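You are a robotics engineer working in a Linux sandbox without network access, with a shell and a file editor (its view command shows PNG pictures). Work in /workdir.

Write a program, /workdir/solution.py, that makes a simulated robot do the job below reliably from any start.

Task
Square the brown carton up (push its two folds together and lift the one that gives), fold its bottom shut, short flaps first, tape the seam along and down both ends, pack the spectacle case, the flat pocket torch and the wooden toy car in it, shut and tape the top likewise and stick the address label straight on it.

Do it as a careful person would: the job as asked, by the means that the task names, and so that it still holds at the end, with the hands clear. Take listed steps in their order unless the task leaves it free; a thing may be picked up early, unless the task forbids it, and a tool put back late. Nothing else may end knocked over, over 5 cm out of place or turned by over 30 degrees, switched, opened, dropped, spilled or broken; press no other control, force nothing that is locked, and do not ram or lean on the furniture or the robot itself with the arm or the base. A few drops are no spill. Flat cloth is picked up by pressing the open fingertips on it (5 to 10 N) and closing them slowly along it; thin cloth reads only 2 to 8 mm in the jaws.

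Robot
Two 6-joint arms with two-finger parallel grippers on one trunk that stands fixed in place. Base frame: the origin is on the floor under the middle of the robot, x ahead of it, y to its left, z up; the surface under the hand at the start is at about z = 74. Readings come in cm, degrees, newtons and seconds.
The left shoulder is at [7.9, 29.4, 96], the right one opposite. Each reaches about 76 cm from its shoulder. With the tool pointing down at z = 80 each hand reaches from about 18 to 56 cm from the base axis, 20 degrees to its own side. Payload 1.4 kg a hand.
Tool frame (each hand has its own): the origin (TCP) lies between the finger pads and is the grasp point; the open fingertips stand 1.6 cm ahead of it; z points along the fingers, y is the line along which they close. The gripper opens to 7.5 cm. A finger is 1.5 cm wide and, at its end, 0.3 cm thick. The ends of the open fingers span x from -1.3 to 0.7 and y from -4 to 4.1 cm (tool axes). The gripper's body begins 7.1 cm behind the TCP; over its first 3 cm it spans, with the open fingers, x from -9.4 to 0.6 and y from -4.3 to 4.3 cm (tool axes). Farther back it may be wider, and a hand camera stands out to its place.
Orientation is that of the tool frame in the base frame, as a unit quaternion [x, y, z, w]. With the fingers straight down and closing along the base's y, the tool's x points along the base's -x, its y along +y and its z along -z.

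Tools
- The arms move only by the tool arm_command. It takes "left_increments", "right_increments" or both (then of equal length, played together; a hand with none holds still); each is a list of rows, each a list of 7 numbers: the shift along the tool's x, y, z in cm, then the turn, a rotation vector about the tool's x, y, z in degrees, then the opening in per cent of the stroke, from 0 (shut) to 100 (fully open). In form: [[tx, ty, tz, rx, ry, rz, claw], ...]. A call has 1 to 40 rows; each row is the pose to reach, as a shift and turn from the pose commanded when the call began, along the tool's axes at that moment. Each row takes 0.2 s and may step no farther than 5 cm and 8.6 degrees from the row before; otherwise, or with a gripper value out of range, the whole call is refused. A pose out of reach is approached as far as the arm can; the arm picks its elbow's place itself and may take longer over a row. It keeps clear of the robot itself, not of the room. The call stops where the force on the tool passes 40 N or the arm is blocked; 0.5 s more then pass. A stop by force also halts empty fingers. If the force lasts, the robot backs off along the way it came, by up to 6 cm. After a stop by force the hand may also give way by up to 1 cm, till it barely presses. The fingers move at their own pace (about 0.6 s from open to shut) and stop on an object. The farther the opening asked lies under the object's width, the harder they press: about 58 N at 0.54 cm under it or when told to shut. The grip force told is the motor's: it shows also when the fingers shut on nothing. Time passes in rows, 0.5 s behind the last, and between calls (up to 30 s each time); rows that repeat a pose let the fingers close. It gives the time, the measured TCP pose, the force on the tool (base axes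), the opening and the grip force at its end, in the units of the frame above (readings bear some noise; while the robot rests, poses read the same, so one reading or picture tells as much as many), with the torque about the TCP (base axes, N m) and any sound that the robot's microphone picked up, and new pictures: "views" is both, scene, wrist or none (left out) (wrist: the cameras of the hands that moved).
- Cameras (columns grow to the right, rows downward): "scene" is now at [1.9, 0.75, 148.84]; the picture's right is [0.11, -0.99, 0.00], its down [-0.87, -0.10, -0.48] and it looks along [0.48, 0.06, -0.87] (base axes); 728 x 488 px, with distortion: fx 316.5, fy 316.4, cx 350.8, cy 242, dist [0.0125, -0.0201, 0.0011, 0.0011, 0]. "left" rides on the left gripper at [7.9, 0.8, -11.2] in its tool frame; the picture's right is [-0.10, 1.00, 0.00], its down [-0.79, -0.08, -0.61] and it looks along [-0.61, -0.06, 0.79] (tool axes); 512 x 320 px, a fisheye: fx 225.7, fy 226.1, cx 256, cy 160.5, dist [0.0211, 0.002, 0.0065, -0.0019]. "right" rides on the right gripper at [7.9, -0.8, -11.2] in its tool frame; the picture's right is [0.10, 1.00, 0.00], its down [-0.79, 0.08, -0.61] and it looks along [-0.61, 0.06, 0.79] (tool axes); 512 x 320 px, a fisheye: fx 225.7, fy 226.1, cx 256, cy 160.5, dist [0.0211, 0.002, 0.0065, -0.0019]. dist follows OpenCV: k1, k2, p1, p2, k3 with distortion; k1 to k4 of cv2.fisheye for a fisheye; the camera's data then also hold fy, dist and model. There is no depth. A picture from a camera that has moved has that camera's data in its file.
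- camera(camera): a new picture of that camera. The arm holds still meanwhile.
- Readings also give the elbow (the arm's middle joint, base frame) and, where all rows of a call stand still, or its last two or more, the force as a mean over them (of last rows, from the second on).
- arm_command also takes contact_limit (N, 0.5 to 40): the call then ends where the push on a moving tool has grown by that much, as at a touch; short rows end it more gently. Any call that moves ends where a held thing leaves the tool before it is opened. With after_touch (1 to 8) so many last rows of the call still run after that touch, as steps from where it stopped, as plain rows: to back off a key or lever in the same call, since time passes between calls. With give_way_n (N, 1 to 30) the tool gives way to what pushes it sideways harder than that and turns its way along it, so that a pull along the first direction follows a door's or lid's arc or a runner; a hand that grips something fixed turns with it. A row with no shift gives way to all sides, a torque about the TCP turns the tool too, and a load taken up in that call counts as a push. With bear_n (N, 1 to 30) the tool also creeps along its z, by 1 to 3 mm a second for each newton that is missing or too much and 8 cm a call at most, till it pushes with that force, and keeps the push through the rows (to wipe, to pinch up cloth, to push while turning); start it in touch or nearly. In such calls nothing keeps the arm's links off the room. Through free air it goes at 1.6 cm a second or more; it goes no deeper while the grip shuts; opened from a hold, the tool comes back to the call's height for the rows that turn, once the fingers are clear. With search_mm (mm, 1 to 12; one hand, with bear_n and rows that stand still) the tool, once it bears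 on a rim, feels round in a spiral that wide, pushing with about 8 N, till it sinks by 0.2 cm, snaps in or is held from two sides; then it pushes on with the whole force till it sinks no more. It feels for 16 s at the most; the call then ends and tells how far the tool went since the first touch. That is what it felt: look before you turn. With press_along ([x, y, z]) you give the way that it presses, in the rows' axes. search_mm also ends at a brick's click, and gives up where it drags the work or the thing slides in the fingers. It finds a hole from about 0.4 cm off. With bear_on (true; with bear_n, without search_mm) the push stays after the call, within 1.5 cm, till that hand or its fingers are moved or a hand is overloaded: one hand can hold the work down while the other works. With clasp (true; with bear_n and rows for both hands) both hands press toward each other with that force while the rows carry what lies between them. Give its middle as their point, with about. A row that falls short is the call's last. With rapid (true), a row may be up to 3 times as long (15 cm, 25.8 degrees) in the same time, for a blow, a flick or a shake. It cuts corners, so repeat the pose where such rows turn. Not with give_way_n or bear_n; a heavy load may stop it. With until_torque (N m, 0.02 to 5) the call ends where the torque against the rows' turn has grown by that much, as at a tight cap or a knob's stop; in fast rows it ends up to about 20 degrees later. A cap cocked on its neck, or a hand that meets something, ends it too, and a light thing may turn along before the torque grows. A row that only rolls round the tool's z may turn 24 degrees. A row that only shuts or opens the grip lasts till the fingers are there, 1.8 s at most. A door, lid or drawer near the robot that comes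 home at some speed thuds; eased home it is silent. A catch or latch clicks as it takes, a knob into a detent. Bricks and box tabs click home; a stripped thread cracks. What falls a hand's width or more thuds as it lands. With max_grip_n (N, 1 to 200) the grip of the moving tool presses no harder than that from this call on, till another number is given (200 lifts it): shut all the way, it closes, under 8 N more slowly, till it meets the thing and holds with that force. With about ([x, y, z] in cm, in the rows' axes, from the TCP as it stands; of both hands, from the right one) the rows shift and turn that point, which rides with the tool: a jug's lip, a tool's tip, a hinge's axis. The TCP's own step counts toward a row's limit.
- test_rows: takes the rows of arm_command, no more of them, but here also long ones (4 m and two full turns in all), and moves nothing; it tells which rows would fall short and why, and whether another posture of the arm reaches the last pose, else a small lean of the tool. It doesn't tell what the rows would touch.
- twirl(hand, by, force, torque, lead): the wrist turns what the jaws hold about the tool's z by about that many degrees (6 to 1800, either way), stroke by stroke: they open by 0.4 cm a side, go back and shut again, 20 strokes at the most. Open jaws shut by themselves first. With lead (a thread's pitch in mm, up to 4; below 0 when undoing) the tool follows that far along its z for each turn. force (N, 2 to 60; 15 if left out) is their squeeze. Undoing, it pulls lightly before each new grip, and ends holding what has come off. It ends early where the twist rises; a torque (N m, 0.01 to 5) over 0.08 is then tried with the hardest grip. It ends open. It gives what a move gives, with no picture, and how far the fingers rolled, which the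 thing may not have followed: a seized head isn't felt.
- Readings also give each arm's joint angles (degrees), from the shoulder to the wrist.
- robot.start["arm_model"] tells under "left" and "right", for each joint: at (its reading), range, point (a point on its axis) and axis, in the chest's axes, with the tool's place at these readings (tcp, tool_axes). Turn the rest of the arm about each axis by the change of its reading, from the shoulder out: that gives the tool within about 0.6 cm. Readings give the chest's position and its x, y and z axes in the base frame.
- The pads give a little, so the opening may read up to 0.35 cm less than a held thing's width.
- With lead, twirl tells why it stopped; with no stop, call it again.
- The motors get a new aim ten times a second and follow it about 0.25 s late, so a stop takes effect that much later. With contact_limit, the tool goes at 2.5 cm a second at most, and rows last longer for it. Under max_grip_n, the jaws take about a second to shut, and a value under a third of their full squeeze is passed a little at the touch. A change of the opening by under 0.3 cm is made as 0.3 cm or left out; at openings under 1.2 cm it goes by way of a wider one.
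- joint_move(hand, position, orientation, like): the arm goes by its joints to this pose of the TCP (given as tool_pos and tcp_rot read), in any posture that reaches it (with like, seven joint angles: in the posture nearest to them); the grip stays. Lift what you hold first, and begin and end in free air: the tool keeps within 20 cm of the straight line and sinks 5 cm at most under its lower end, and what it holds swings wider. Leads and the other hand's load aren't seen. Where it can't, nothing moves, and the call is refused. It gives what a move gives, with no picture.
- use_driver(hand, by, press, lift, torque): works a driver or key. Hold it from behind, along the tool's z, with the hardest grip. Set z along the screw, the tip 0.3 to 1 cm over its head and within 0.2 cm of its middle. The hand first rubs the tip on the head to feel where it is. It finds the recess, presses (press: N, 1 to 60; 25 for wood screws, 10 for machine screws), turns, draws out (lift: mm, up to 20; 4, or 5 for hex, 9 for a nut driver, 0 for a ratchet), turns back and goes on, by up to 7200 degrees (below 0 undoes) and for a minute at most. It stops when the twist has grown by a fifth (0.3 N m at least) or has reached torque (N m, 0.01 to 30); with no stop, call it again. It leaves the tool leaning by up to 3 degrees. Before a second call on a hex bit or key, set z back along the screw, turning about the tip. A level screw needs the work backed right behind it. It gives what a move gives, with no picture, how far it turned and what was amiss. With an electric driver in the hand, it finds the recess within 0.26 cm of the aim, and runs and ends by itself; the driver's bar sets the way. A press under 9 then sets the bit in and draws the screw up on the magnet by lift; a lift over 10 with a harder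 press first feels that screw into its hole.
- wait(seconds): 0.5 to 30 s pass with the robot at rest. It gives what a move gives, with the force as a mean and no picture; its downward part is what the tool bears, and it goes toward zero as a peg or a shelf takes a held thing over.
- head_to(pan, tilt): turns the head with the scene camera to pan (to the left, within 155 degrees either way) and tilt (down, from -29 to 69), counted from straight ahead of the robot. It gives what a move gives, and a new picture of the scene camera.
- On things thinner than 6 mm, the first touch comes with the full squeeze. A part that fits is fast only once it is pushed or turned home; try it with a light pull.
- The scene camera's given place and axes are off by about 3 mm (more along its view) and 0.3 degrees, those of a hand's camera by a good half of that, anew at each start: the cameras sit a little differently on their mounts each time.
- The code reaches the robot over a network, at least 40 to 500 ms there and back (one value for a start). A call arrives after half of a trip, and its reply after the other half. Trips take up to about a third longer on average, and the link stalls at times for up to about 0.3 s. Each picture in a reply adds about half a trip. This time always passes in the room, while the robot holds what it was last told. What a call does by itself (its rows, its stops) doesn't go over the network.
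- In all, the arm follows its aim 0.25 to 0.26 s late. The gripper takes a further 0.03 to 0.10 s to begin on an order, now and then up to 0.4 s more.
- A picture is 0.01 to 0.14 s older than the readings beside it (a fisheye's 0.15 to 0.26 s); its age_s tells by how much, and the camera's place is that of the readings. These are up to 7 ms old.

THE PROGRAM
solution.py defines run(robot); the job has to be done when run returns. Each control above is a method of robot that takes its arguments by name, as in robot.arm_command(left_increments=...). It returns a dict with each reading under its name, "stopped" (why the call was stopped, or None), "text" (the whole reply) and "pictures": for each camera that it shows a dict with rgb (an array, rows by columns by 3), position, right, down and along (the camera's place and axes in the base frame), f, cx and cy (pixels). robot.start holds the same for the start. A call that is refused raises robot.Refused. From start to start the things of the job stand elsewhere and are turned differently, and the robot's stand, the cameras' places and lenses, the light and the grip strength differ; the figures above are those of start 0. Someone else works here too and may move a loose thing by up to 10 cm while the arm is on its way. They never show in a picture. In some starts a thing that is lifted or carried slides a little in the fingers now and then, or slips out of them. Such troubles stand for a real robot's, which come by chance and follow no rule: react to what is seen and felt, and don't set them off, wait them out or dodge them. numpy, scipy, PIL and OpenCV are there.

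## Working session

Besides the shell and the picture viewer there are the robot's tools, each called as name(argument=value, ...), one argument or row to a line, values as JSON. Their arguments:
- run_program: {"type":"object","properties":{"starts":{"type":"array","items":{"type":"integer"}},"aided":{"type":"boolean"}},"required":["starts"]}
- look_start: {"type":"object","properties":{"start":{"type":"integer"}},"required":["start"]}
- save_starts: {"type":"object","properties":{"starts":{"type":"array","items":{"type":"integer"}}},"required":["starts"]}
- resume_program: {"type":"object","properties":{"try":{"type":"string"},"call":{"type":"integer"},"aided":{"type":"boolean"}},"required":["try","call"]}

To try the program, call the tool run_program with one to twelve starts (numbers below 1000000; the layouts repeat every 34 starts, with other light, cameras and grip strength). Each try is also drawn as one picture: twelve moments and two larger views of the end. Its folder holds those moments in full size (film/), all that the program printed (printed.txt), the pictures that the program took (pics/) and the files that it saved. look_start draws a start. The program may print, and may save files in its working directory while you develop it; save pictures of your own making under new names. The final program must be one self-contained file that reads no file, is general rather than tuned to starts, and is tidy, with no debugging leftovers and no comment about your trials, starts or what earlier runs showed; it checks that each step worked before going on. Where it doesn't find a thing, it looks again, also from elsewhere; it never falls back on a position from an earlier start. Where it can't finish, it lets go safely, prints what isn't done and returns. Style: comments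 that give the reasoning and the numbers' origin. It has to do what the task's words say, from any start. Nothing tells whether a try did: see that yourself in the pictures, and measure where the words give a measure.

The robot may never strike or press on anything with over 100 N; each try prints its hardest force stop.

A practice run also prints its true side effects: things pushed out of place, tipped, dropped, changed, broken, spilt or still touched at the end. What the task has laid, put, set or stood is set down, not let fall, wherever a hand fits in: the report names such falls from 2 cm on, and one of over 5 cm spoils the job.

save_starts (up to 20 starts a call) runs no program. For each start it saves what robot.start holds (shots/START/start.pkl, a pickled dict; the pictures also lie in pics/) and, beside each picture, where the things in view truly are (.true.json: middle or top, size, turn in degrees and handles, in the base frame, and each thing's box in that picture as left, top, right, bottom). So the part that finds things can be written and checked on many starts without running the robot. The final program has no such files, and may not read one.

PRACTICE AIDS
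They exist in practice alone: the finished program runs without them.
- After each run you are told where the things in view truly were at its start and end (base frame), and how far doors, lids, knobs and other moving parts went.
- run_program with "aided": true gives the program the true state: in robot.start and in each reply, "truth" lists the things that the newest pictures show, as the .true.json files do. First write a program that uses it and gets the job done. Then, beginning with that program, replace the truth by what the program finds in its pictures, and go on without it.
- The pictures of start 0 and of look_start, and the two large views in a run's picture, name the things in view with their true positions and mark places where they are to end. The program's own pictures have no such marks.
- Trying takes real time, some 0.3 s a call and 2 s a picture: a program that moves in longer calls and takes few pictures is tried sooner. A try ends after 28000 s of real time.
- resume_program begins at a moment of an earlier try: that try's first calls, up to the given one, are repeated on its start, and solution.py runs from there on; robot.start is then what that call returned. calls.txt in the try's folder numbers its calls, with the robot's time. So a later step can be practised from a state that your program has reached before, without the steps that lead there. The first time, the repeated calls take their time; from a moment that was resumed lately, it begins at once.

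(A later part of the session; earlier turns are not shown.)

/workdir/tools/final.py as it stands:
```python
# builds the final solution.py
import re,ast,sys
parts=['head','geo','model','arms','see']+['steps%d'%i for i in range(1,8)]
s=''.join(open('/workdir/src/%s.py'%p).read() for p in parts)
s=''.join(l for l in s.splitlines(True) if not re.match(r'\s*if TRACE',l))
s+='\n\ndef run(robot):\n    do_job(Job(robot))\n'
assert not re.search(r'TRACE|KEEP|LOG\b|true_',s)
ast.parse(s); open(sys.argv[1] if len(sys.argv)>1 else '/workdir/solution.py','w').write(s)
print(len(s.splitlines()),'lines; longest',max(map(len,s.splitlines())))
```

run_program(
  starts=[275,277,281,247],
  aided=true,
)

```text
start 275: the program ran to its end; ended at 50 s after 31 calls; force stops 0; side effects: none; picture: runs/103_start275/film.png
truly, at the start (base frame, cm): brown carton middle [47.0, -17.0, 74.2], turned -90.0 degrees; spectacle case middle [41.6, 19.4, 75.7], turned -20.0 degrees; brown carton inside top [42.5, -17.0, 82.3], turned -90.0 degrees; flat pocket torch middle [54.1, 8.8, 75.5], turned -91.0 degrees; wooden toy car middle [31.1, 7.2, 75.9], turned 86.0 degrees; address label middle [66.5, 8.0, 81.5], turned -90.0 degrees; brown carton left bottom flap middle [38.3, -14.0, 74.8], turned to 0.0 degrees (shut 90.0, open 0.0); brown carton front bottom flap middle [37.9, -17.0, 74.2], turned to 0.0 degrees (shut 90.0, open 0.0); brown carton left wall middle [47.0, -14.0, 74.8], turned to 2.0 degrees (shut 90.0, open 0.0); brown carton back bottom flap middle [37.9, -33.0, 75.1], turned to 0.0 degrees (shut 90.0, open 0.0); brown carton back wall middle [47.0, -33.0, 75.1], turned to 178.0 degrees (shut 90.0, open 0.0); brown carton left top flap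 middle [55.7, -14.0, 74.8], turned to 0.0 degrees (shut 90.0, open 0.0); brown carton front top flap middle [56.1, -17.0, 74.2], turned to 0.0 degrees (shut 90.0, open 0.0); brown carton back top flap middle [56.1, -33.0, 75.1], turned to 0.0 degrees (shut 90.0, open 0.0)
truly, at the end (base frame, cm): brown carton middle [47.0, -17.0, 74.2], turned -90.0 degrees; spectacle case middle [41.6, 19.4, 75.7], turned -20.0 degrees; flat pocket torch middle [41.0, -3.7, 76.0], turned -151.0 degrees; wooden toy car middle [31.1, 7.2, 75.9], turned 86.0 degrees; address label middle [66.5, 8.0, 81.5], turned -90.0 degrees
truly, parts that move: brown carton left bottom flap turns from 90 (shut) to 0 (open) degrees: 0 at the start, 0 to 0.3 on the way, 0.3 at the end; brown carton front bottom flap turns from 90 (shut) to 0 (open) degrees: 0 at the start, 0 to 0 on the way, 0 at the end; brown carton left wall turns from 90 (shut) to 0 (open) degrees: 2 at the start, 2 to 2 on the way, 2 at the end; brown carton back bottom flap turns from 90 (shut) to 0 (open) degrees: 0 at the start, 0 to 0 on the way, 0 at the end; brown carton back wall turns from 90 (shut) to 0 (open) degrees: 178 at the start, 178 to 178 on the way, 178 at the end; brown carton left top flap turns from 90 (shut) to 0 (open) degrees: 0 at the start, 0 to 0 on the way, 0 at the end; brown carton front top flap turns from 90 (shut) to 0 (open) degrees: 0 at the start, 0 to 0 on the way, 0 at the end; brown carton back top flap turns from 90 (shut) to 0 (open) degrees: 0 at the start, 0 to 0 on the way, 0 at the end

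start 277: the program ran to its end; ended at 380 s after 202 calls; force stops 0; side effects: none; picture: runs/103_start277/film.png
truly, at the start (base frame, cm): spectacle case middle [55.2, 6.1, 75.7], turned -89.0 degrees; brown carton inside top [47.4, -16.9, 82.3], turned -87.0 degrees; flat pocket torch middle [75.2, -2.9, 75.5], turned 169.0 degrees; wooden toy car middle [41.9, 2.9, 75.9], turned 164.0 degrees; address label middle [73.0, 8.7, 81.5], turned -92.0 degrees; brown carton back bottom flap middle [43.7, -33.2, 75.1], turned to 0.0 degrees (shut 90.0, open 0.0); brown carton front bottom flap middle [42.7, -17.2, 74.2], turned to 0.0 degrees (shut 90.0, open 0.0); brown carton left bottom flap middle [42.9, -14.2, 74.8], turned to 0.0 degrees (shut 90.0, open 0.0); brown carton back wall middle [52.8, -32.6, 75.1], turned to 178.0 degrees (shut 90.0, open 0.0); brown carton left wall middle [51.6, -13.7, 74.8], turned to 2.0 degrees (shut 90.0, open 0.0); brown carton back top flap middle [61.9, -32.1, 75.1], turned to 0.0 degrees (shut 90.0, open 0.0); brown carton front top flap middle [60.9, -16.1, 74.2], turned to 0.0 degrees (shut 90.0, open 0.0); brown carton left top flap middle [60.4, -13.1, 74.8], turned to 0.0 degrees (shut 90.0, open 0.0)
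truly, at the end (base frame, cm): brown carton middle [39.8, -27.8, 87.1], turned -55.0 degrees; spectacle case middle [59.6, 10.6, 75.7], turned -1.0 degrees; brown carton inside top [46.4, -23.0, 91.6], turned -55.0 degrees; wooden toy car middle [40.1, 4.9, 75.9], turned -146.0 degrees; brown carton front bottom flap middle [39.8, -27.8, 96.3], turned to -0.3 degrees (shut 90.0, open 0.0); brown carton right bottom flap middle [53.0, -32.3, 95.9], turned to -0.0 degrees (shut 90.0, open 0.0); brown carton back bottom flap middle [53.2, -18.6, 96.3], turned to 1.3 degrees (shut 90.0, open 0.0); brown carton right wall middle [53.0, -32.3, 87.1], turned to 88.8 degrees (shut 90.0, open 0.0); brown carton left bottom flap middle [40.1, -14.0, 95.9], turned to 0.0 degrees (shut 90.0, open 0.0); brown carton back wall middle [53.3, -18.6, 87.1], turned to 91.2 degrees (shut 90.0, open 0.0); brown carton left wall middle [40.1, -14.0, 87.1], turned to 88.8 degrees (shut 90.0, open 0.0); brown carton front top flap middle [39.9, -27.7, 78.0], turned to 1.3 degrees (shut 90.0, open 0.0); brown carton right top flap middle [53.0, -32.3, 78.4], turned to -0.0 degrees (shut 90.0, open 0.0); brown carton back top flap middle [53.3, -18.6, 78.0], turned to 0.1 degrees (shut 90.0, open 0.0); brown carton left top flap middle [40.0, -14.0, 78.4], turned to -1.4 degrees (shut 90.0, open 0.0); carton leaflet middle [81.3, -33.0, 87.3], turned -97.0 degrees
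truly, parts that move: brown carton back bottom flap turns from 90 (shut) to 0 (open) degrees: 0 at the start, -11.6 to 3.9 on the way, 1.3 at the end; brown carton front bottom flap turns from 90 (shut) to 0 (open) degrees: 0 at the start, -0.3 to 2 on the way, -0.3 at the end; brown carton left bottom flap turns from 90 (shut) to 0 (open) degrees: 0 at the start, 0 to 0 on the way, 0 at the end; brown carton back wall turns from 90 (shut) to 0 (open) degrees: 178 at the start, 49.9 to 178 on the way, 91.2 at the end; brown carton left wall turns from 90 (shut) to 0 (open) degrees: 2 at the start, 2 to 130.1 on the way, 88.8 at the end; brown carton back top flap turns from 90 (shut) to 0 (open) degrees: 0 at the start, 0 to 0.1 on the way, 0.1 at the end; brown carton front top flap turns from 90 (shut) to 0 (open) degrees: 0 at the start, 0 to 5.6 on the way, 1.3 at the end; brown carton left top flap turns from 90 (shut) to 0 (open) degrees: 0 at the start, -1.5 to 0 on the way, -1.4 at the end

start 281: the program ran to its end; ended at 234 s after 99 calls; force stops 0; side effects: none; picture: runs/103_start281/film.png
truly, at the start (base frame, cm): brown carton middle [34.7, -10.1, 74.2], turned -88.0 degrees; spectacle case middle [27.8, 28.4, 75.7], turned 161.0 degrees; brown carton inside top [30.3, -10.3, 82.3], turned -88.0 degrees; flat pocket torch middle [48.2, 21.3, 75.5], turned 55.0 degrees; wooden toy car middle [35.1, 13.2, 75.9], turned -26.0 degrees; address label middle [59.4, 11.4, 81.5], turned -82.0 degrees; brown carton left bottom flap middle [25.9, -7.4, 74.8], turned to 0.0 degrees (shut 90.0, open 0.0); brown carton front bottom flap middle [25.6, -10.4, 74.2], turned to 0.0 degrees (shut 90.0, open 0.0); brown carton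 left wall middle [34.6, -7.1, 74.8], turned to 2.0 degrees (shut 90.0, open 0.0); brown carton left top flap middle [43.4, -6.8, 74.8], turned to 0.0 degrees (shut 90.0, open 0.0); brown carton back bottom flap middle [26.2, -26.4, 75.1], turned to 0.0 degrees (shut 90.0, open 0.0); brown carton front top flap middle [43.9, -9.8, 74.2], turned to 0.0 degrees (shut 90.0, open 0.0); brown carton back wall middle [35.3, -26.1, 75.1], turned to 178.0 degrees (shut 90.0, open 0.0); label feeder middle [62.0, 11.8, 77.7], turned -82.0 degrees; brown carton back top flap middle [44.4, -25.8, 75.1], turned to 0.0 degrees (shut 90.0, open 0.0)
truly, at the end (base frame, cm): brown carton middle [34.3, -30.8, 87.1], turned -64.0 degrees; spectacle case middle [27.8, 28.4, 75.7], turned 161.0 degrees; brown carton inside top [41.7, -27.3, 91.6], turned -64.0 degrees; flat pocket torch middle [48.2, 21.3, 75.5], turned 55.0 degrees; wooden toy car middle [35.1, 13.2, 75.9], turned -26.0 degrees; address label middle [59.4, 11.4, 81.5], turned -82.0 degrees; brown carton front bottom flap middle [34.2, -30.9, 96.3], turned to -1.4 degrees (shut 90.0, open 0.0); brown carton right bottom flap middle [46.6, -37.5, 95.9], turned to -0.0 degrees (shut 90.0, open 0.0); brown carton back bottom flap middle [49.4, -24.0, 96.3], turned to -3.3 degrees (shut 90.0, open 0.0); brown carton right wall middle [46.6, -37.5, 87.1], turned to 88.6 degrees (shut 90.0, open 0.0); brown carton left bottom flap middle [36.9, -17.3, 95.9], turned to -1.3 degrees (shut 90.0, open 0.0); brown carton back wall middle [49.2, -24.1, 87.1], turned to 91.4 degrees (shut 90.0, open 0.0); brown carton left wall middle [36.9, -17.4, 87.1], turned to 88.6 degrees (shut 90.0, open 0.0); brown carton front top flap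 middle [34.4, -30.8, 78.0], turned to 1.3 degrees (shut 90.0, open 0.0); brown carton right top flap middle [46.6, -37.4, 78.4], turned to 1.3 degrees (shut 90.0, open 0.0); brown carton back top flap middle [49.2, -24.1, 78.0], turned to 0.1 degrees (shut 90.0, open 0.0)
truly, parts that move: brown carton left bottom flap turns from 90 (shut) to 0 (open) degrees: 0 at the start, -5.3 to 0 on the way, -1.3 at the end; brown carton front bottom flap turns from 90 (shut) to 0 (open) degrees: 0 at the start, -4.8 to 0.2 on the way, -1.4 at the end; brown carton left wall turns from 90 (shut) to 0 (open) degrees: 2 at the start, 2 to 131.6 on the way, 88.6 at the end; brown carton left top flap turns from 90 (shut) to 0 (open) degrees: 0 at the start, -1.3 to 0 on the way, -1.3 at the end; brown carton back bottom flap turns from 90 (shut) to 0 (open) degrees: 0 at the start, -14.9 to 0.9 on the way, -3.3 at the end; brown carton front top flap turns from 90 (shut) to 0 (open) degrees: 0 at the start, 0 to 5.3 on the way, 1.3 at the end; brown carton back wall turns from 90 (shut) to 0 (open) degrees: 178 at the start, 48.4 to 178 on the way, 91.4 at the end; brown carton back top flap turns from 90 (shut) to 0 (open) degrees: 0 at the start, 0 to 0.1 on the way, 0.1 at the end

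start 247: the program ran to its end; ended at 509 s after 210 calls; force stops 0; side effects: none; picture: runs/103_start247/film.png
truly, at the start (base frame, cm): brown carton middle [34.7, -10.1, 74.2], turned -88.0 degrees; spectacle case middle [27.8, 28.4, 75.7], turned 161.0 degrees; brown carton inside top [30.3, -10.3, 82.3], turned -88.0 degrees; flat pocket torch middle [48.2, 21.3, 75.5], turned 55.0 degrees; wooden toy car middle [35.1, 13.2, 75.9], turned -26.0 degrees; address label middle [59.4, 11.4, 81.5], turned -82.0 degrees; brown carton left wall middle [34.6, -7.1, 74.8], turned to 2.0 degrees (shut 90.0, open 0.0); brown carton left bottom flap middle [25.9, -7.4, 74.8], turned to 0.0 degrees (shut 90.0, open 0.0); brown carton front bottom flap middle [25.6, -10.4, 74.2], turned to 0.0 degrees (shut 90.0, open 0.0); brown carton left top flap middle [43.4, -6.8, 74.8], turned to 0.0 degrees (shut 90.0, open 0.0); brown carton front top flap middle [43.9, -9.8, 74.2], turned to 0.0 degrees (shut 90.0, open 0.0); brown carton back wall middle [35.3, -26.1, 75.1], turned to 178.0 degrees (shut 90.0, open 0.0); brown carton back bottom flap middle [26.2, -26.4, 75.1], turned to 0.0 degrees (shut 90.0, open 0.0); brown carton back top flap middle [44.4, -25.8, 75.1], turned to 0.0 degrees (shut 90.0, open 0.0); label feeder middle [62.0, 11.8, 77.7], turned -82.0 degrees; carton leaflet middle [70.1, -21.1, 87.3], turned -97.0 degrees
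truly, at the end (base frame, cm): brown carton middle [33.1, -30.3, 87.1], turned -63.0 degrees; spectacle case middle [27.8, 28.4, 75.7], turned 161.0 degrees; brown carton inside top [40.4, -26.6, 91.6], turned -63.0 degrees; flat pocket torch middle [48.2, 21.3, 75.5], turned 55.0 degrees; wooden toy car middle [24.8, 18.5, 75.9], turned 59.0 degrees; address label middle [59.4, 11.4, 81.5], turned -82.0 degrees; brown carton front bottom flap middle [33.0, -30.3, 96.3], turned to -1.2 degrees (shut 90.0, open 0.0); brown carton right bottom flap middle [45.5, -36.6, 95.9], turned to -0.0 degrees (shut 90.0, open 0.0); brown carton back bottom flap middle [48.0, -23.0, 96.3], turned to -2.5 degrees (shut 90.0, open 0.0); brown carton right wall middle [45.6, -36.6, 87.1], turned to 89.0 degrees (shut 90.0, open 0.0); brown carton left bottom flap middle [35.4, -16.6, 95.9], turned to -1.3 degrees (shut 90.0, open 0.0); brown carton back wall middle [47.8, -23.1, 87.1], turned to 91.0 degrees (shut 90.0, open 0.0); brown carton left wall middle [35.4, -16.7, 87.1], turned to 89.0 degrees (shut 90.0, open 0.0); brown carton front top flap middle [33.1, -30.3, 78.0], turned to 0.3 degrees (shut 90.0, open 0.0); brown carton right top flap middle [45.5, -36.6, 78.4], turned to 1.0 degrees (shut 90.0, open 0.0); brown carton back top flap middle [47.8, -23.1, 78.0], turned to 0.6 degrees (shut 90.0, open 0.0)
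truly, parts that move: brown carton left wall turns from 90 (shut) to 0 (open) degrees: 2 at the start, 2 to 129.9 on the way, 89 at the end; brown carton left bottom flap turns from 90 (shut) to 0 (open) degrees: 0 at the start, -3.2 to 2.2 on the way, -1.3 at the end; brown carton front bottom flap turns from 90 (shut) to 0 (open) degrees: 0 at the start, -4.1 to 0.2 on the way, -1.2 at the end; brown carton left top flap turns from 90 (shut) to 0 (open) degrees: 0 at the start, -1.3 to 0.2 on the way, -1.3 at the end; brown carton front top flap turns from 90 (shut) to 0 (open) degrees: 0 at the start, 0 to 3.3 on the way, 0.3 at the end; brown carton back wall turns from 90 (shut) to 0 (open) degrees: 178 at the start, 50.1 to 178 on the way, 91 at the end; brown carton back bottom flap turns from 90 (shut) to 0 (open) degrees: 0 at the start, -21.1 to 4 on the way, -2.5 at the end; brown carton back top flap turns from 90 (shut) to 0 (open) degrees: 0 at the start, -0.5 to 0.7 on the way, 0.6 at the end
```

```bash
cd /workdir; for s in 275 277 281 247; do echo "--- $s"; grep -v "^   TRUTH  \|^   seen" runs/103_start$s/printed.txt | cut -c1-130 | head -110; done
```

```text
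--- 275
== survey #4 t7 cpu1
  plan 0.8 move the flat pocket torch () left [40. -3.]
#5 t15 l [54.1  8.4 82.7] e [-0.1  0.1  0.3] 0 F [-2.  1.  1.] w 7.5  
#7 t16 l [53.4  9.2 82.2] e [0.1 0.1 0. ] 1 F [ 4. -2. -1.] w 7.5  
#8 t17 l [53.3  9.3 82.4] e [ 0.1  0.2 -0. ] 1 F [ 3. -1. -0.] w 7.5  
#9 t19 l [53.7  9.1 77.3] e [-0.   0.1  0.1] 0 F [-2.  1.  0.] w 7.5  
#10 t19 l [53.7  9.  77. ] e [-0.   0.   0.2] 0 F [-4.  2.  1.] w 7.5  
#11 t20 l [53.8  9.  76.7] e [ 0.  -0.   0.2] 0 F [-0.  0. -0.] w 7.5  
#12 t21 l [53.7  9.  76.5] e [ 0.  -0.   0.2] 0 F [ 1. -0.  0.] w 7.5  
#13 t22 l [53.7  9.  76.2] e [ 0.  -0.   0.3] 0 F [-2.  0.  2.] w 7.5  
#14 t22 l [53.7  9.  76.2] e [ 0.  -0.   0.5] 0 F [-6.  2.  6.] w 7.5  
#15 t23 l [53.8  9.  76.3] e [ 0.1  0.  -0. ] 0 F [-2.  0. -0.] w 7.5  
#16 t25 l [54.   8.9 76.6] e [ 0.2 -0.1  0.2] 0 F [-3.  1. -0.] w 5.19  
#17 t26 l [53.7  9.  80.5] e [ 0.  -0.1 -0.3] 1 F [ 0.  0. -2.] w 5.16  
#18 t30 l [39.6 -2.2 82.2] e [-0.1  0.3 -0.2] 1 F [ 1. -0. -1.] w 5.16  
#20 t31 l [39.5 -2.2 82.2] e [-0.2  0.2 -0.2] 1 F [-1.  0. -0.] w 5.16  
#21 t32 l [39.8 -2.8 78.6] e [-0.2  0.2  0.3] 1 F [ 0.  2. -0.] w 5.16  
#22 t34 l [40.2 -3.2 77.2] e [0.1 0.  0.5] 1 F [-1.  1.  6.] w 5.16  
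#23 t35 l [40.3 -3.2 77.1] e [0.1 0.1 0.7] 1 F [-4.  3. 10.] w 5.16  
#24 t35 l [40.3 -3.1 76.9] e [0.2 0.1 0.8] 1 F [-4.  3. 11.] w 5.13  
#25 t36 l [40.6 -3.2 76.7] e [0.4 0.  0.9] 1 F [-4.  3. 14.] w 5.1  
#26 t38 l [40.4 -3.1 76.2] e [0.2 0.1 0.3] 1 F [0. 0. 1.] w 7.5  
#27 t39 l [40.2 -3.1 81.3] e [ 0.   0.1 -0. ] 1 F [ 0. -1. -2.] w 7.5  
#28 t46 l [  9.4  54.  103.8] e [ 0.1  0.2 -0. ] 0 F [-0.  1.  0.] w 7.5  
== moved flat pocket torch #30 t46 cpu3
                                                                                                                                  
--- 277
== survey #4 t8 cpu1
  plan 1.4 move the spectacle case () left [55. 12.]
  plan 1.4 move the spectacle case () left [55. 12.]
  plan 1.4 move the spectacle case () left [55. 12.]
== moved spectacle case #31 t65 cpu10
  plan 1.9 move the wooden toy car () left [40.  6.]
== moved wooden toy car #51 t96 cpu11
   draw right -0.5509339978367689 (-1, 57, -14, 8, np.float64(0.4)) -0.2600091981258364
   drawn 5.11 [72.9 -2.1 76.5] [72.8 -2.1 77.2] [1.5 1.  0.2]
  plan 0.2 move the flat pocket torch () right [46. 18.]
  plan 0.2 move the flat pocket torch () right [46. 18.]
== moved flat pocket torch #91 t175 cpu12
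  plan 1.1 reach the carton's folds ((28, 20, 0, 0), (20, 40, 0, 0)) l wooden toy car@1=2.1 r tape gun@1=3.3
     lvl 121 8 ang 2 slack 0.5 out 1.0 l z-2.02 F6 r z1.63 F5
     lvl 122 15 ang 2 slack 1.0 out 1.0 l z-1.80 F14 r z1.56 F10
     lvl 123 21 ang 2 slack 1.4 out 1.0 l z-1.64 F19 r z1.75 F19
     lvl 124 26 ang 2 slack 1.9 out 1.0 l z-1.65 F27 r z1.84 F25
     lvl 126 18 ang 15 slack 1.6 out 1.0 l z-1.64 F14 r z6.44 F15
     lvl 127 18 ang 15 slack 1.3 out 0.7 l z-1.30 F15 r z6.47 F15
     lvl 128 18 ang 15 slack 1.5 out 0.6 l z-0.90 F18 r z6.90 F18
     lvl 129 18 ang 15 slack 1.1 out 0.4 l z-1.28 F18 r z6.60 F19
     lvl 130 18 ang 15 slack 1.1 out 0.4 l z-1.40 F17 r z6.44 F18
     lvl 131 18 ang 15 slack 1.0 out 0.4 l z-1.27 F17 r z6.45 F18
     lvl 132 18 ang 15 slack 1.1 out 0.4 l z-1.14 F17 r z6.49 F18
== square_up #141 t262 cpu24
  plan 0.5 stand the carton up (25, 7, -60, 7) l work11/ball23@2=2.0
  plan 0.2 stand the carton up (15, 3, -65, 6.2) l own@0=0.6
  plan -0.0 stand the carton up (15, 5, -60, 6.2) l work12/ball29@1=0.4
  plan -0.1 stand the carton up (25, 4, -60, 6.2) l reach@9=0.6
== stand_up #183 t332 cpu31
  plan 1.4 take a long flap (6, 30, 1) r work10/ball4@2=2.1
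== set_square #201 t376 cpu34
                                                                                                                                  
--- 281
== survey #4 t9 cpu1
  plan 1.7 lay the tape gun ready (46, -60, 30) r q5=102@0=3.0
  plan 1.5 move the tape gun (0, 20, -21, 1, 0, 0) r reach@2=4.4
== moved tape gun #17 t62 cpu50
  plan -0.5 reach the carton's folds ((28, 40, 0, 0), (36, 0, 0, 0)) l own@0=0.1 r own@5=1.3
     lvl 39 8 ang 2 slack 0.2 out -2.3 l z2.34 F9 r z2.28 F6
     lvl 40 15 ang 2 slack 0.6 out -2.3 l z2.39 F18 r z2.28 F13
     lvl 41 21 ang 2 slack 1.1 out -2.3 l z2.49 F27 r z2.25 F20
     lvl 42 26 ang 2 slack 1.3 out -2.3 l z2.57 F31 r z2.26 F25
     lvl 44 18 ang 15 slack 1.1 out -2.3 l z2.64 F12 r z6.91 F15
     lvl 45 18 ang 15 slack 0.8 out -2.6 l z2.62 F16 r z6.96 F18
     lvl 46 18 ang 15 slack 0.9 out -2.7 l z2.95 F17 r z7.07 F15
     lvl 47 18 ang 15 slack 0.9 out -2.9 l z3.14 F16 r z7.10 F13
     lvl 48 18 ang 15 slack 0.8 out -3.1 l z3.16 F16 r z6.79 F15
     lvl 49 18 ang 15 slack 1.0 out -3.1 l z3.24 F16 r z6.76 F14
     lvl 50 18 ang 15 slack 1.0 out -3.4 l z3.01 F16 r z6.90 F13
     lvl 51 18 ang 15 slack 1.0 out -3.6 l z3.14 F16 r z7.00 F15
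     lvl 52 18 ang 15 slack 1.0 out -3.9 l z3.27 F17 r z7.06 F13
     lvl 53 18 ang 15 slack 1.0 out -4.2 l z3.07 F18 r z7.13 F13
     lvl 54 18 ang 15 slack 0.8 out -4.4 l z3.05 F18 r z6.80 F14
== square_up #63 t138 cpu53
  plan -2.4 stand the carton up (25, 7, -70, 6.2) l work11/ball23@2=-1.7
#66 t154 l [ 25.4 -22.2  86. ] e [0.8 0.7 0.4] 7 F [-1.  1.  0.] w 7.47  left hand out of reach, approached as far as the arm can:
#67 t155 l [ 25.4 -22.2  86. ] e [0.8 0.7 0.4] 6 F [-0.  1.  1.] w 7.47  left hand out of reach, approached as far as the arm can:
#68 t156 l [ 25.4 -22.2  86. ] e [0.8 0.7 0.4] 6 F [-1.  2.  0.] w 7.47  left hand out of reach, approached as far as the arm can:
#69 t156 l [ 25.4 -22.2  86. ] e [0.8 0.7 0.4] 6 F [0. 1. 2.] w 7.47  left hand out of reach, approached as far as the arm can: ro
== stand_up #80 t184 cpu55
  plan 0.6 take a long flap (8, 30, 1) r q3=82@0=1.0
== set_square #98 t229 cpu57
                                                                                                                                  
--- 247
== survey #4 t9 cpu1
  plan 1.8 move the wooden toy car () left [25. 18.]
== moved wooden toy car #21 t68 cpu58
  plan 1.8 drag the carton ((13, 0, 50), (13, 4, 90)) l reach@5=2.5 r own@5=3.7
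#22 t74 l [34.  -3.7 80.8] e [0.1 0.1 0. ] 0 F [-1.  1.  2.] w 0.0  
#23 t78 r [ 39.6 -30.5  81.4] e [-0.1 -0.   0.1] 0 F [-2.  0.  1.] w 0.0  
#24 t79 l [33.8 -3.9 78.1] e [-0.   0.   0.1] 0 F [-0. -0.  1.] w 0.0  
#24 t79 r [ 39.7 -30.4  78.6] e [0.  0.  0.1] 0 F [ 0. -0.  1.] w 0.0  
#25 t80 l [33.8 -4.  77.8] e [-0.  -0.1  0. ] 0 F [0. 0. 1.] w 0.0  
#25 t80 r [ 39.7 -30.4  78.4] e [-0.   0.1  0.1] 0 F [-1.  0.  1.] w 0.0  
#26 t81 l [33.8 -4.  77.6] e [ 0.  -0.1  0.2] 0 F [-2.  1.  4.] w 0.0  
#26 t81 r [ 39.6 -30.4  78.1] e [-0.   0.   0.2] 0 F [ 0. -0. -0.] w 0.0  
#27 t82 l [33.9 -4.  77.6] e [ 0.1 -0.1  0.4] 0 F [-3.  3.  8.] w 0.0  
#27 t82 r [ 39.6 -30.4  77.8] e [-0.1  0.1  0.2] 0 F [1. 0. 1.] w 0.0  
#28 t83 l [34.  -4.2 77.5] e [ 0.2 -0.3  0.7] 1 F [-4.  5. 13.] w 0.0  
#28 t83 r [ 39.5 -30.4  77.4] e [-0.1  0.1  0.1] 1 F [-2.  0.  1.] w 0.0  
#29 t84 r [ 39.6 -30.4  77.2] e [-0.   0.1  0.1] 0 F [-1. -0.  1.] w 0.0  
#30 t85 r [ 39.6 -30.4  76.9] e [-0.   0.1  0.2] 0 F [0. 1. 1.] w 0.0  
#31 t86 r [ 39.6 -30.4  76.8] e [-0.   0.1  0.3] 0 F [-0. -0.  6.] w 0.0  
#32 t87 r [ 39.6 -30.5  76.7] e [-0.1  0.   0.6] 0 F [ 0. -0. 14.] w 0.0  
#33 t94 l [ 46.7 -19.2  78.4] e [ 1.  -0.5  1.5] 3 F [-1.  3.  7.] w 0.0  
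#33 t94 r [ 30.4 -38.5  76.5] e [-0.1  2.   0.4] 6 F [ 4.  5. 11.] w 0.0  
#34 t95 l [ 46.7 -19.1  83.7] e [-0.   0.1 -0.1] 0 F [-2.  0. -1.] w 0.0  
#34 t95 r [ 30.4 -38.5  81.9] e [-0.   0.  -0.1] 0 F [-0.  1. -1.] w 0.0  
#35 t102 l [  9.2  54.  103.8] e [-0.1  0.2 -0.1] 0 F [1. 2. 2.] w 0.0  
#36 t105 r [  9.3 -53.6 103.7] e [-0.1  0.2 -0.1] 0 F [-0.  0. -0.] w 0.0  
   TRUTH dragged [42.6, -22.2, 74.2] -137.0 0 walls - 178 - bot - - - - top - - - 0
[ 37.1 -27.4] -135.80449502163162
  plan 1.8 drag the carton ((13, 0, 50), (13, 4, 90)) l reach@5=2.5 r own@1=4.0
#38 t113 l [ 45.6 -17.3  80.9] e [-0.1  0.1  0.2] 0 F [-3.  4.  1.] w 0.0  
#39 t116 r [ 30.3 -39.2  81.3] e [-0. -0.  0.] 0 F [-0.  0.  1.] w 0.0  
#40 t117 l [ 45.7 -17.3  78. ] e [0.  0.2 0.3] 1 F [-0.  0.  0.] w 0.0  
#40 t117 r [ 30.3 -39.2  78.6] e [-0.1  0.   0. ] 0 F [-1.  1.  1.] w 0.0  
#41 t118 l [ 45.8 -17.4  77.9] e [0.1 0.  0.4] 1 F [-3.  3.  3.] w 0.0  
#41 t118 r [ 30.2 -39.2  78.4] e [-0.1  0.   0.1] 0 F [ 0. -0.  2.] w 0.0  
#42 t119 l [ 45.9 -17.6  77.8] e [ 0.2 -0.2  0.6] 1 F [-4.  4.  5.] w 0.0  
#42 t119 r [ 30.3 -39.2  78. ] e [-0.  0.  0.] 0 F [-1.  0. -0.] w 0.0  
#43 t120 l [ 45.9 -17.6  77.8] e [ 0.2 -0.2  0.9] 1 F [-3.  4.  8.] w 0.0  
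#43 t120 r [ 30.3 -39.2  77.7] e [0. 0. 0.] 0 F [-0. -0.  1.] w 0.0  
#44 t121 l [ 46.  -17.8  77.7] e [ 0.4 -0.4  1.1] 1 F [-1.  3. 10.] w 0.0  
#44 t121 r [ 30.4 -39.2  77.5] e [ 0.  -0.   0.1] 0 F [0. 0. 1.] w 0.0  
#45 t122 r [ 30.4 -39.2  77.2] e [0.  0.  0.1] 0 F [ 0.  0. -0.] w 0.0  
#46 t123 r [ 30.3 -39.2  76.8] e [-0.1 -0.   0. ] 0 F [0. 0. 2.] w 0.0  
#47 t124 r [ 30.2 -39.2  76.8] e [-0.1  0.   0.3] 0 F [-1.  0.  8.] w 0.0  
#48 t125 r [ 30.1 -39.1  76.7] e [-0.2  0.2  0.5] 1 F [-1.  1. 15.] w 0.0  
#49 t126 l [ 46.8 -18.9  77.8] e [ 0.9 -0.2  1.3] 2 F [-3.  6. 10.] w 0.0  
#49 t126 r [ 29.8 -39.1  76.8] e [-0.7  1.3  0.6] 4 F [-1.  4. 17.] w 0.0  
#50 t128 l [ 47.  -18.8  83.1] e [ 0.2  0.  -0.2] 0 F [-0.  1. -1.] w 0.0  
#50 t128 r [ 29.7 -39.2  82.2] e [-0.1 -0.1 -0.1] 0 F [-0.  0. -0.] w 0.0  
#51 t135 l [  9.4  54.  103.9] e [0.  0.2 0. ] 0 F [-1.  2. -0.] w 0.0  
#52 t138 r [  9.4 -53.8 103.8] e [ 0.  -0.  -0.1] 0 F [ 0. -1. -2.] w 0.0  
   TRUTH dragged [43.5, -23.1, 74.2] -142.0 0 walls - 178 - bot - - - - top - - - 0
[ 37.6 -27.8] -140.88296934398215
easy [ 38. -28.] -110.0
  plan 1.6 drag the carton ((13, -4, 50), (13, 4, 90)) l reach@0=5.5 r tape gun@5=3.0
#54 t146 l [ 44.4 -15.4  80.9] e [0.1 0.1 0.2] 1 F [-1.  1.  0.] w 0.0  
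#55 t149 r [ 29.7 -39.   81.2] e [-0.  -0.  -0.1] 0 F [ 0. -0.  1.] w 0.0  
#56 t150 l [ 44.4 -15.4  78.1] e [0.1 0.1 0.2] 1 F [-1.  1.  1.] w 0.0  
#56 t150 r [ 29.8 -39.   78.8] e [-0.  -0.1  0.1] 0 F [-0.  0.  1.] w 0.0  
#57 t151 l [ 44.4 -15.4  77.8] e [0.1 0.2 0.3] 1 F [-2.  2.  2.] w 0.0  
#57 t151 r [ 29.8 -39.   78.4] e [-0.  -0.1 -0. ] 0 F [-2.  1.  2.] w 0.0  
#58 t152 l [ 44.5 -15.6  77.8] e [0.3 0.  0.6] 1 F [-0.  0.  2.] w 0.0  
#58 t152 r [ 29.8 -38.9  78.2] e [0. 0. 0.] 0 F [ 0. -0.  0.] w 0.0  
#59 t153 l [ 44.6 -15.8  77.8] e [ 0.3 -0.2  0.8] 1 F [-2.  4.  6.] w 0.0  
#59 t153 r [ 29.7 -38.9  77.8] e [-0.  0.  0.] 0 F [-1. -0.  2.] w 0.0  
#60 t154 l [ 44.8 -16.   77.7] e [ 0.5 -0.4  1. ] 1 F [-3.  5.  9.] w 0.0  
#60 t154 r [ 29.8 -38.9  77.6] e [-0.   0.1  0.1] 0 F [-1.  0.  1.] w 0.0  
#61 t155 r [ 29.7 -38.9  77.3] e [-0.   0.   0.1] 0 F [0. 0. 1.] w 0.0  
#62 t156 r [ 29.7 -38.9  77. ] e [-0.1  0.1  0.1] 0 F [ 0. -1.  2.] w 0.0  
#63 t157 r [ 29.7 -38.9  76.8] e [-0.   0.1  0.2] 0 F [-1.  0.  8.] w 0.0  
#64 t158 r [ 29.7 -38.9  76.7] e [-0.1  0.1  0.4] 0 F [-0.  1. 17.] w 0.0  
#65 t161 l [ 39.1 -14.3  77.8] e [ 1.3 -0.8  1.1] 3 F [2. 0. 6.] w 0.0  
#65 t161 r [ 35.1 -41.2  76.9] e [-1.9  0.2  0.6] 4 F [-4. -1.  7.] w 0.0  
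#66 t163 l [ 39.3 -14.3  83.2] e [ 0.2  0.  -0.1] 0 F [-0.  1. -1.] w 0.0  
#66 t163 r [ 35.1 -41.2  82.2] e [-0.1  0.  -0.2] 0 F [ 0.  0. -1.] w 0.0  
#67 t169 l [  9.2  54.  104.1] e [-0.1  0.2  0.2] 0 F [0. 1. 1.] w 0.0  
#68 t172 r [  9.3 -54.  103.8] e [-0.  -0.2 -0. ] 1 F [-1. -0. -0.] w 0.0  
   TRUTH dragged [41.6, -21.7, 74.2] -122.0 0 walls - 178 - bot - - - 0 top - - - -
[ 37.7 -28.3] -120.91121851060468
  plan 0.4 slide the carton ((15, 50, 0, 0), (35, 0, 0, 0)) l label@5=1.9 r tape gun@3=1.2
     lvl 93 4 ang 2 slack 0.0 out -3.2 l z2.35 F3 r z1.63 F1
     lvl 94 4 ang 2 slack -0.2 out -3.2 l z2.37 F3 r z1.35 F4
     lvl 95 4 ang 2 slack -0.4 out -3.2 l z2.36 F3 r z1.34 F5
     lvl 96 4 ang 2 slack -0.5 out -3.2 l z2.32 F5 r z1.43 F4
     lvl 97 4 ang 2 slack -0.8 out -3.2 l z2.28 F4 r z1.37 F6
     lvl 98 4 ang 2 slack -0.9 out -3.2 l z2.26 F5 r z1.38 F8
     lvl 99 4 ang 2 slack -1.1 out -3.2 l z2.22 F4 r z1.52 F7
     lvl 100 4 ang 2 slack -1.3 out -3.2 l z2.20 F4 r z1.45 F6
== slide_carton #102 t246 cpu120
  plan -0.5 reach the carton's folds ((20, 50, 0, 3), (28, 0, 0, 3)) l label@7=1.4 r tape gun@1=2.0
     lvl 132 8 ang 2 slack 0.2 out -1.6 l z2.17 F6 r z1.79 F5
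     lvl 133 15 ang 2 slack 0.6 out -1.6 l z2.19 F12 r z1.59 F13
     lvl 134 21 ang 2 slack 1.1 out -1.6 l z2.23 F18 r z1.61 F18
     lvl 135 26 ang 2 slack 1.5 out -1.6 l z2.32 F23 r z1.73 F22
  plan -0.1 reach the carton's folds ((20, 50, 0, 3), (28, 0, 0, 3)) l table@7=1.9 r tape gun@1=2.1
== square_up #179 t426 cpu224
  plan -0.5 stand the carton up (35, 6, -60, 7) l reach@9=2.2
== stand_up #191 t458 cpu226
  plan 0.6 take a long flap (6, 15, 1) r work1/ball3@4=1.1
== set_square #209 t505 cpu229
                                                                                                                                  
```

```bash
cd /workdir && python3 tools/final.py && python3 /tmp/unused.py | head -2; awk 'length>130{print FILENAME": "FNR": "length}' solution.py; wc -l solution.py; grep -c TRACE solution.py; python3 -c "import ast;ast.parse(open('solution.py').read())" && cp solution.py /tmp/solution_104.py && rm -rf /tmp/src_104 && cp -r src /tmp/src_104; diff /tmp/solution_101.py solution.py | head -130
```

```text
3497 lines; longest 130
unused []
dups []
3497 solution.py
0
434a435,438
> class NoWay(Failed):
>     """The hands cannot do a thing where it lies."""
> 
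> 
480c484
<         raise Failed("found no way to " + what)
---
>         raise NoWay("found no way to " + what)
1310c1314
<     from_afar, fresh = job.places[name], False
---
>     from_afar, fresh, came_empty = job.places[name], False, False
1329c1333
<             job.move(hand, job.ahead(hand, goal), step=1.2)
---
>             job.move(hand, job.ahead(hand, goal), step=1.2, **({"contact_limit": 20} if score < 0 else {}))
1334a1339,1343
>         if name in GOODS and (came_empty or abs(goal[2, 1]) > 0.1):
>             # The fingers may be 2 cm higher than they read. The upper one of a leaning hand would then pass over the good.
>             job.feel([hand], -Z, farthest=2.7)
>             job.move(hand, shifted(job.aim[hand], 0.7 * Z))
>             goal[2, 3] = min(goal[2, 3], job.at(hand)[2, 3])
1340a1350
>         came_empty = True
1366a1377,1378
>     if name in GOODS:
>         job.feel([hand], -Z, farthest=1.6)
1867,1868c1879,1884
<         """Takes the carton to another place, so far above the table."""
<         self.height = {h: z + up for h, z in self.height.items()}
---
>         """Takes the carton to another place, so far above the table.
> 
>         The readings' errors change with the arms' posture, and the squeeze would fade with them. They do so slowly, whereas
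>         a finger slides off all at once, so a small change of the slack is made up for.
>         """
>         self.height, slack = {h: z + up for h, z in self.height.items()}, min(self.slack(), force / 12)
1871a1888,1889
>             drift = np.clip(self.slack() - slack, 0, 0.5)
>             self.outside = {h: outside - drift / 2 for h, outside in self.outside.items()}
1904a1923,1953
> def drag_carton(job, goal):
>     """Where the folds are out of reach, both hands slide the flat carton by pressing on it: their pads hold better than
>     the table does."""
>     flat = job.places["carton"]
> 
>     def way(hand, along, across, pitch):
>         spots = [apply(T, [OUTWARD[hand] * along, across, 1.2]) for T in slide_way(flat, goal, 5)]
>         poses = [pointing(p, pitch, bearing(spots[2] - BASE[hand])) for p in spots]
>         return [shifted(poses[0], HOVER * Z), *poses]
> 
>     ways = feasible(job.choose_both(way, [(13, 9, 5), (0, -4, 4, 9), (90, 75, 60, 50)], opening=0, enough=2.0, skip=["carton"],
>                                     cost=lambda along, across, pitch: 0.04 * (abs(across) - along + 13) + 0.005 * (90 - pitch)),
>                     "drag the carton").way
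>     for hand in HANDS:
>         job.opening[hand] = 0
>         job.travel(hand, ways[hand][0])
>     job.glide(**{h: [job.ahead(h, shifted(ways[h][1], 1.8 * Z))] for h in HANDS}, step=1)
>     job.feel(HANDS, -Z, 8, farthest=5.2)
>     job.glide(**{h: [shifted(job.aim[h], (T - ways[h][1])[:3, 3]) for T in ways[h][2:]] for h in HANDS}, step=0.7, hold=2)
>     job.glide(**{h: [shifted(job.at(h), (HOVER + 1) * Z)] for h in HANDS})
>     job.put("carton", goal)
> 
> 
> def easy_place(job):
>     """The nearest free place for the flat carton among those in front of the robot, where both hands reach its folds."""
>     def worth(T):
>         return min(1.5, room(filled(KINDS["carton"].blocks(T)), job.others("carton"))) - gap(T, job.places["carton"])[0] / 10
> 
>     return max((lying(*place) for place in itertools.product(range(35, 48, 3), (-18, -23, -28), (-110, -100, -90))), key=worth)
> 
> 
2001a2051,2054
>         except NoWay:
>             drag_carton(job, easy_place(job))
>             job.search("carton")
>             continue
2050c2103
<     miss they go deeper, and in turn to either side.
---
>     miss they go deeper step by step, and in turn to either side.
2055c2108
<     way = [shifted(T, (0, 1.8, -1.8)[tries % 3] * inward + 0.6 * (tries > 0) * deeper) for T in way]
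---
>     way = [shifted(T, (0, 1.8, -1.8)[tries % 3] * inward + 0.7 * (tries % 5) * deeper) for T in way]
```

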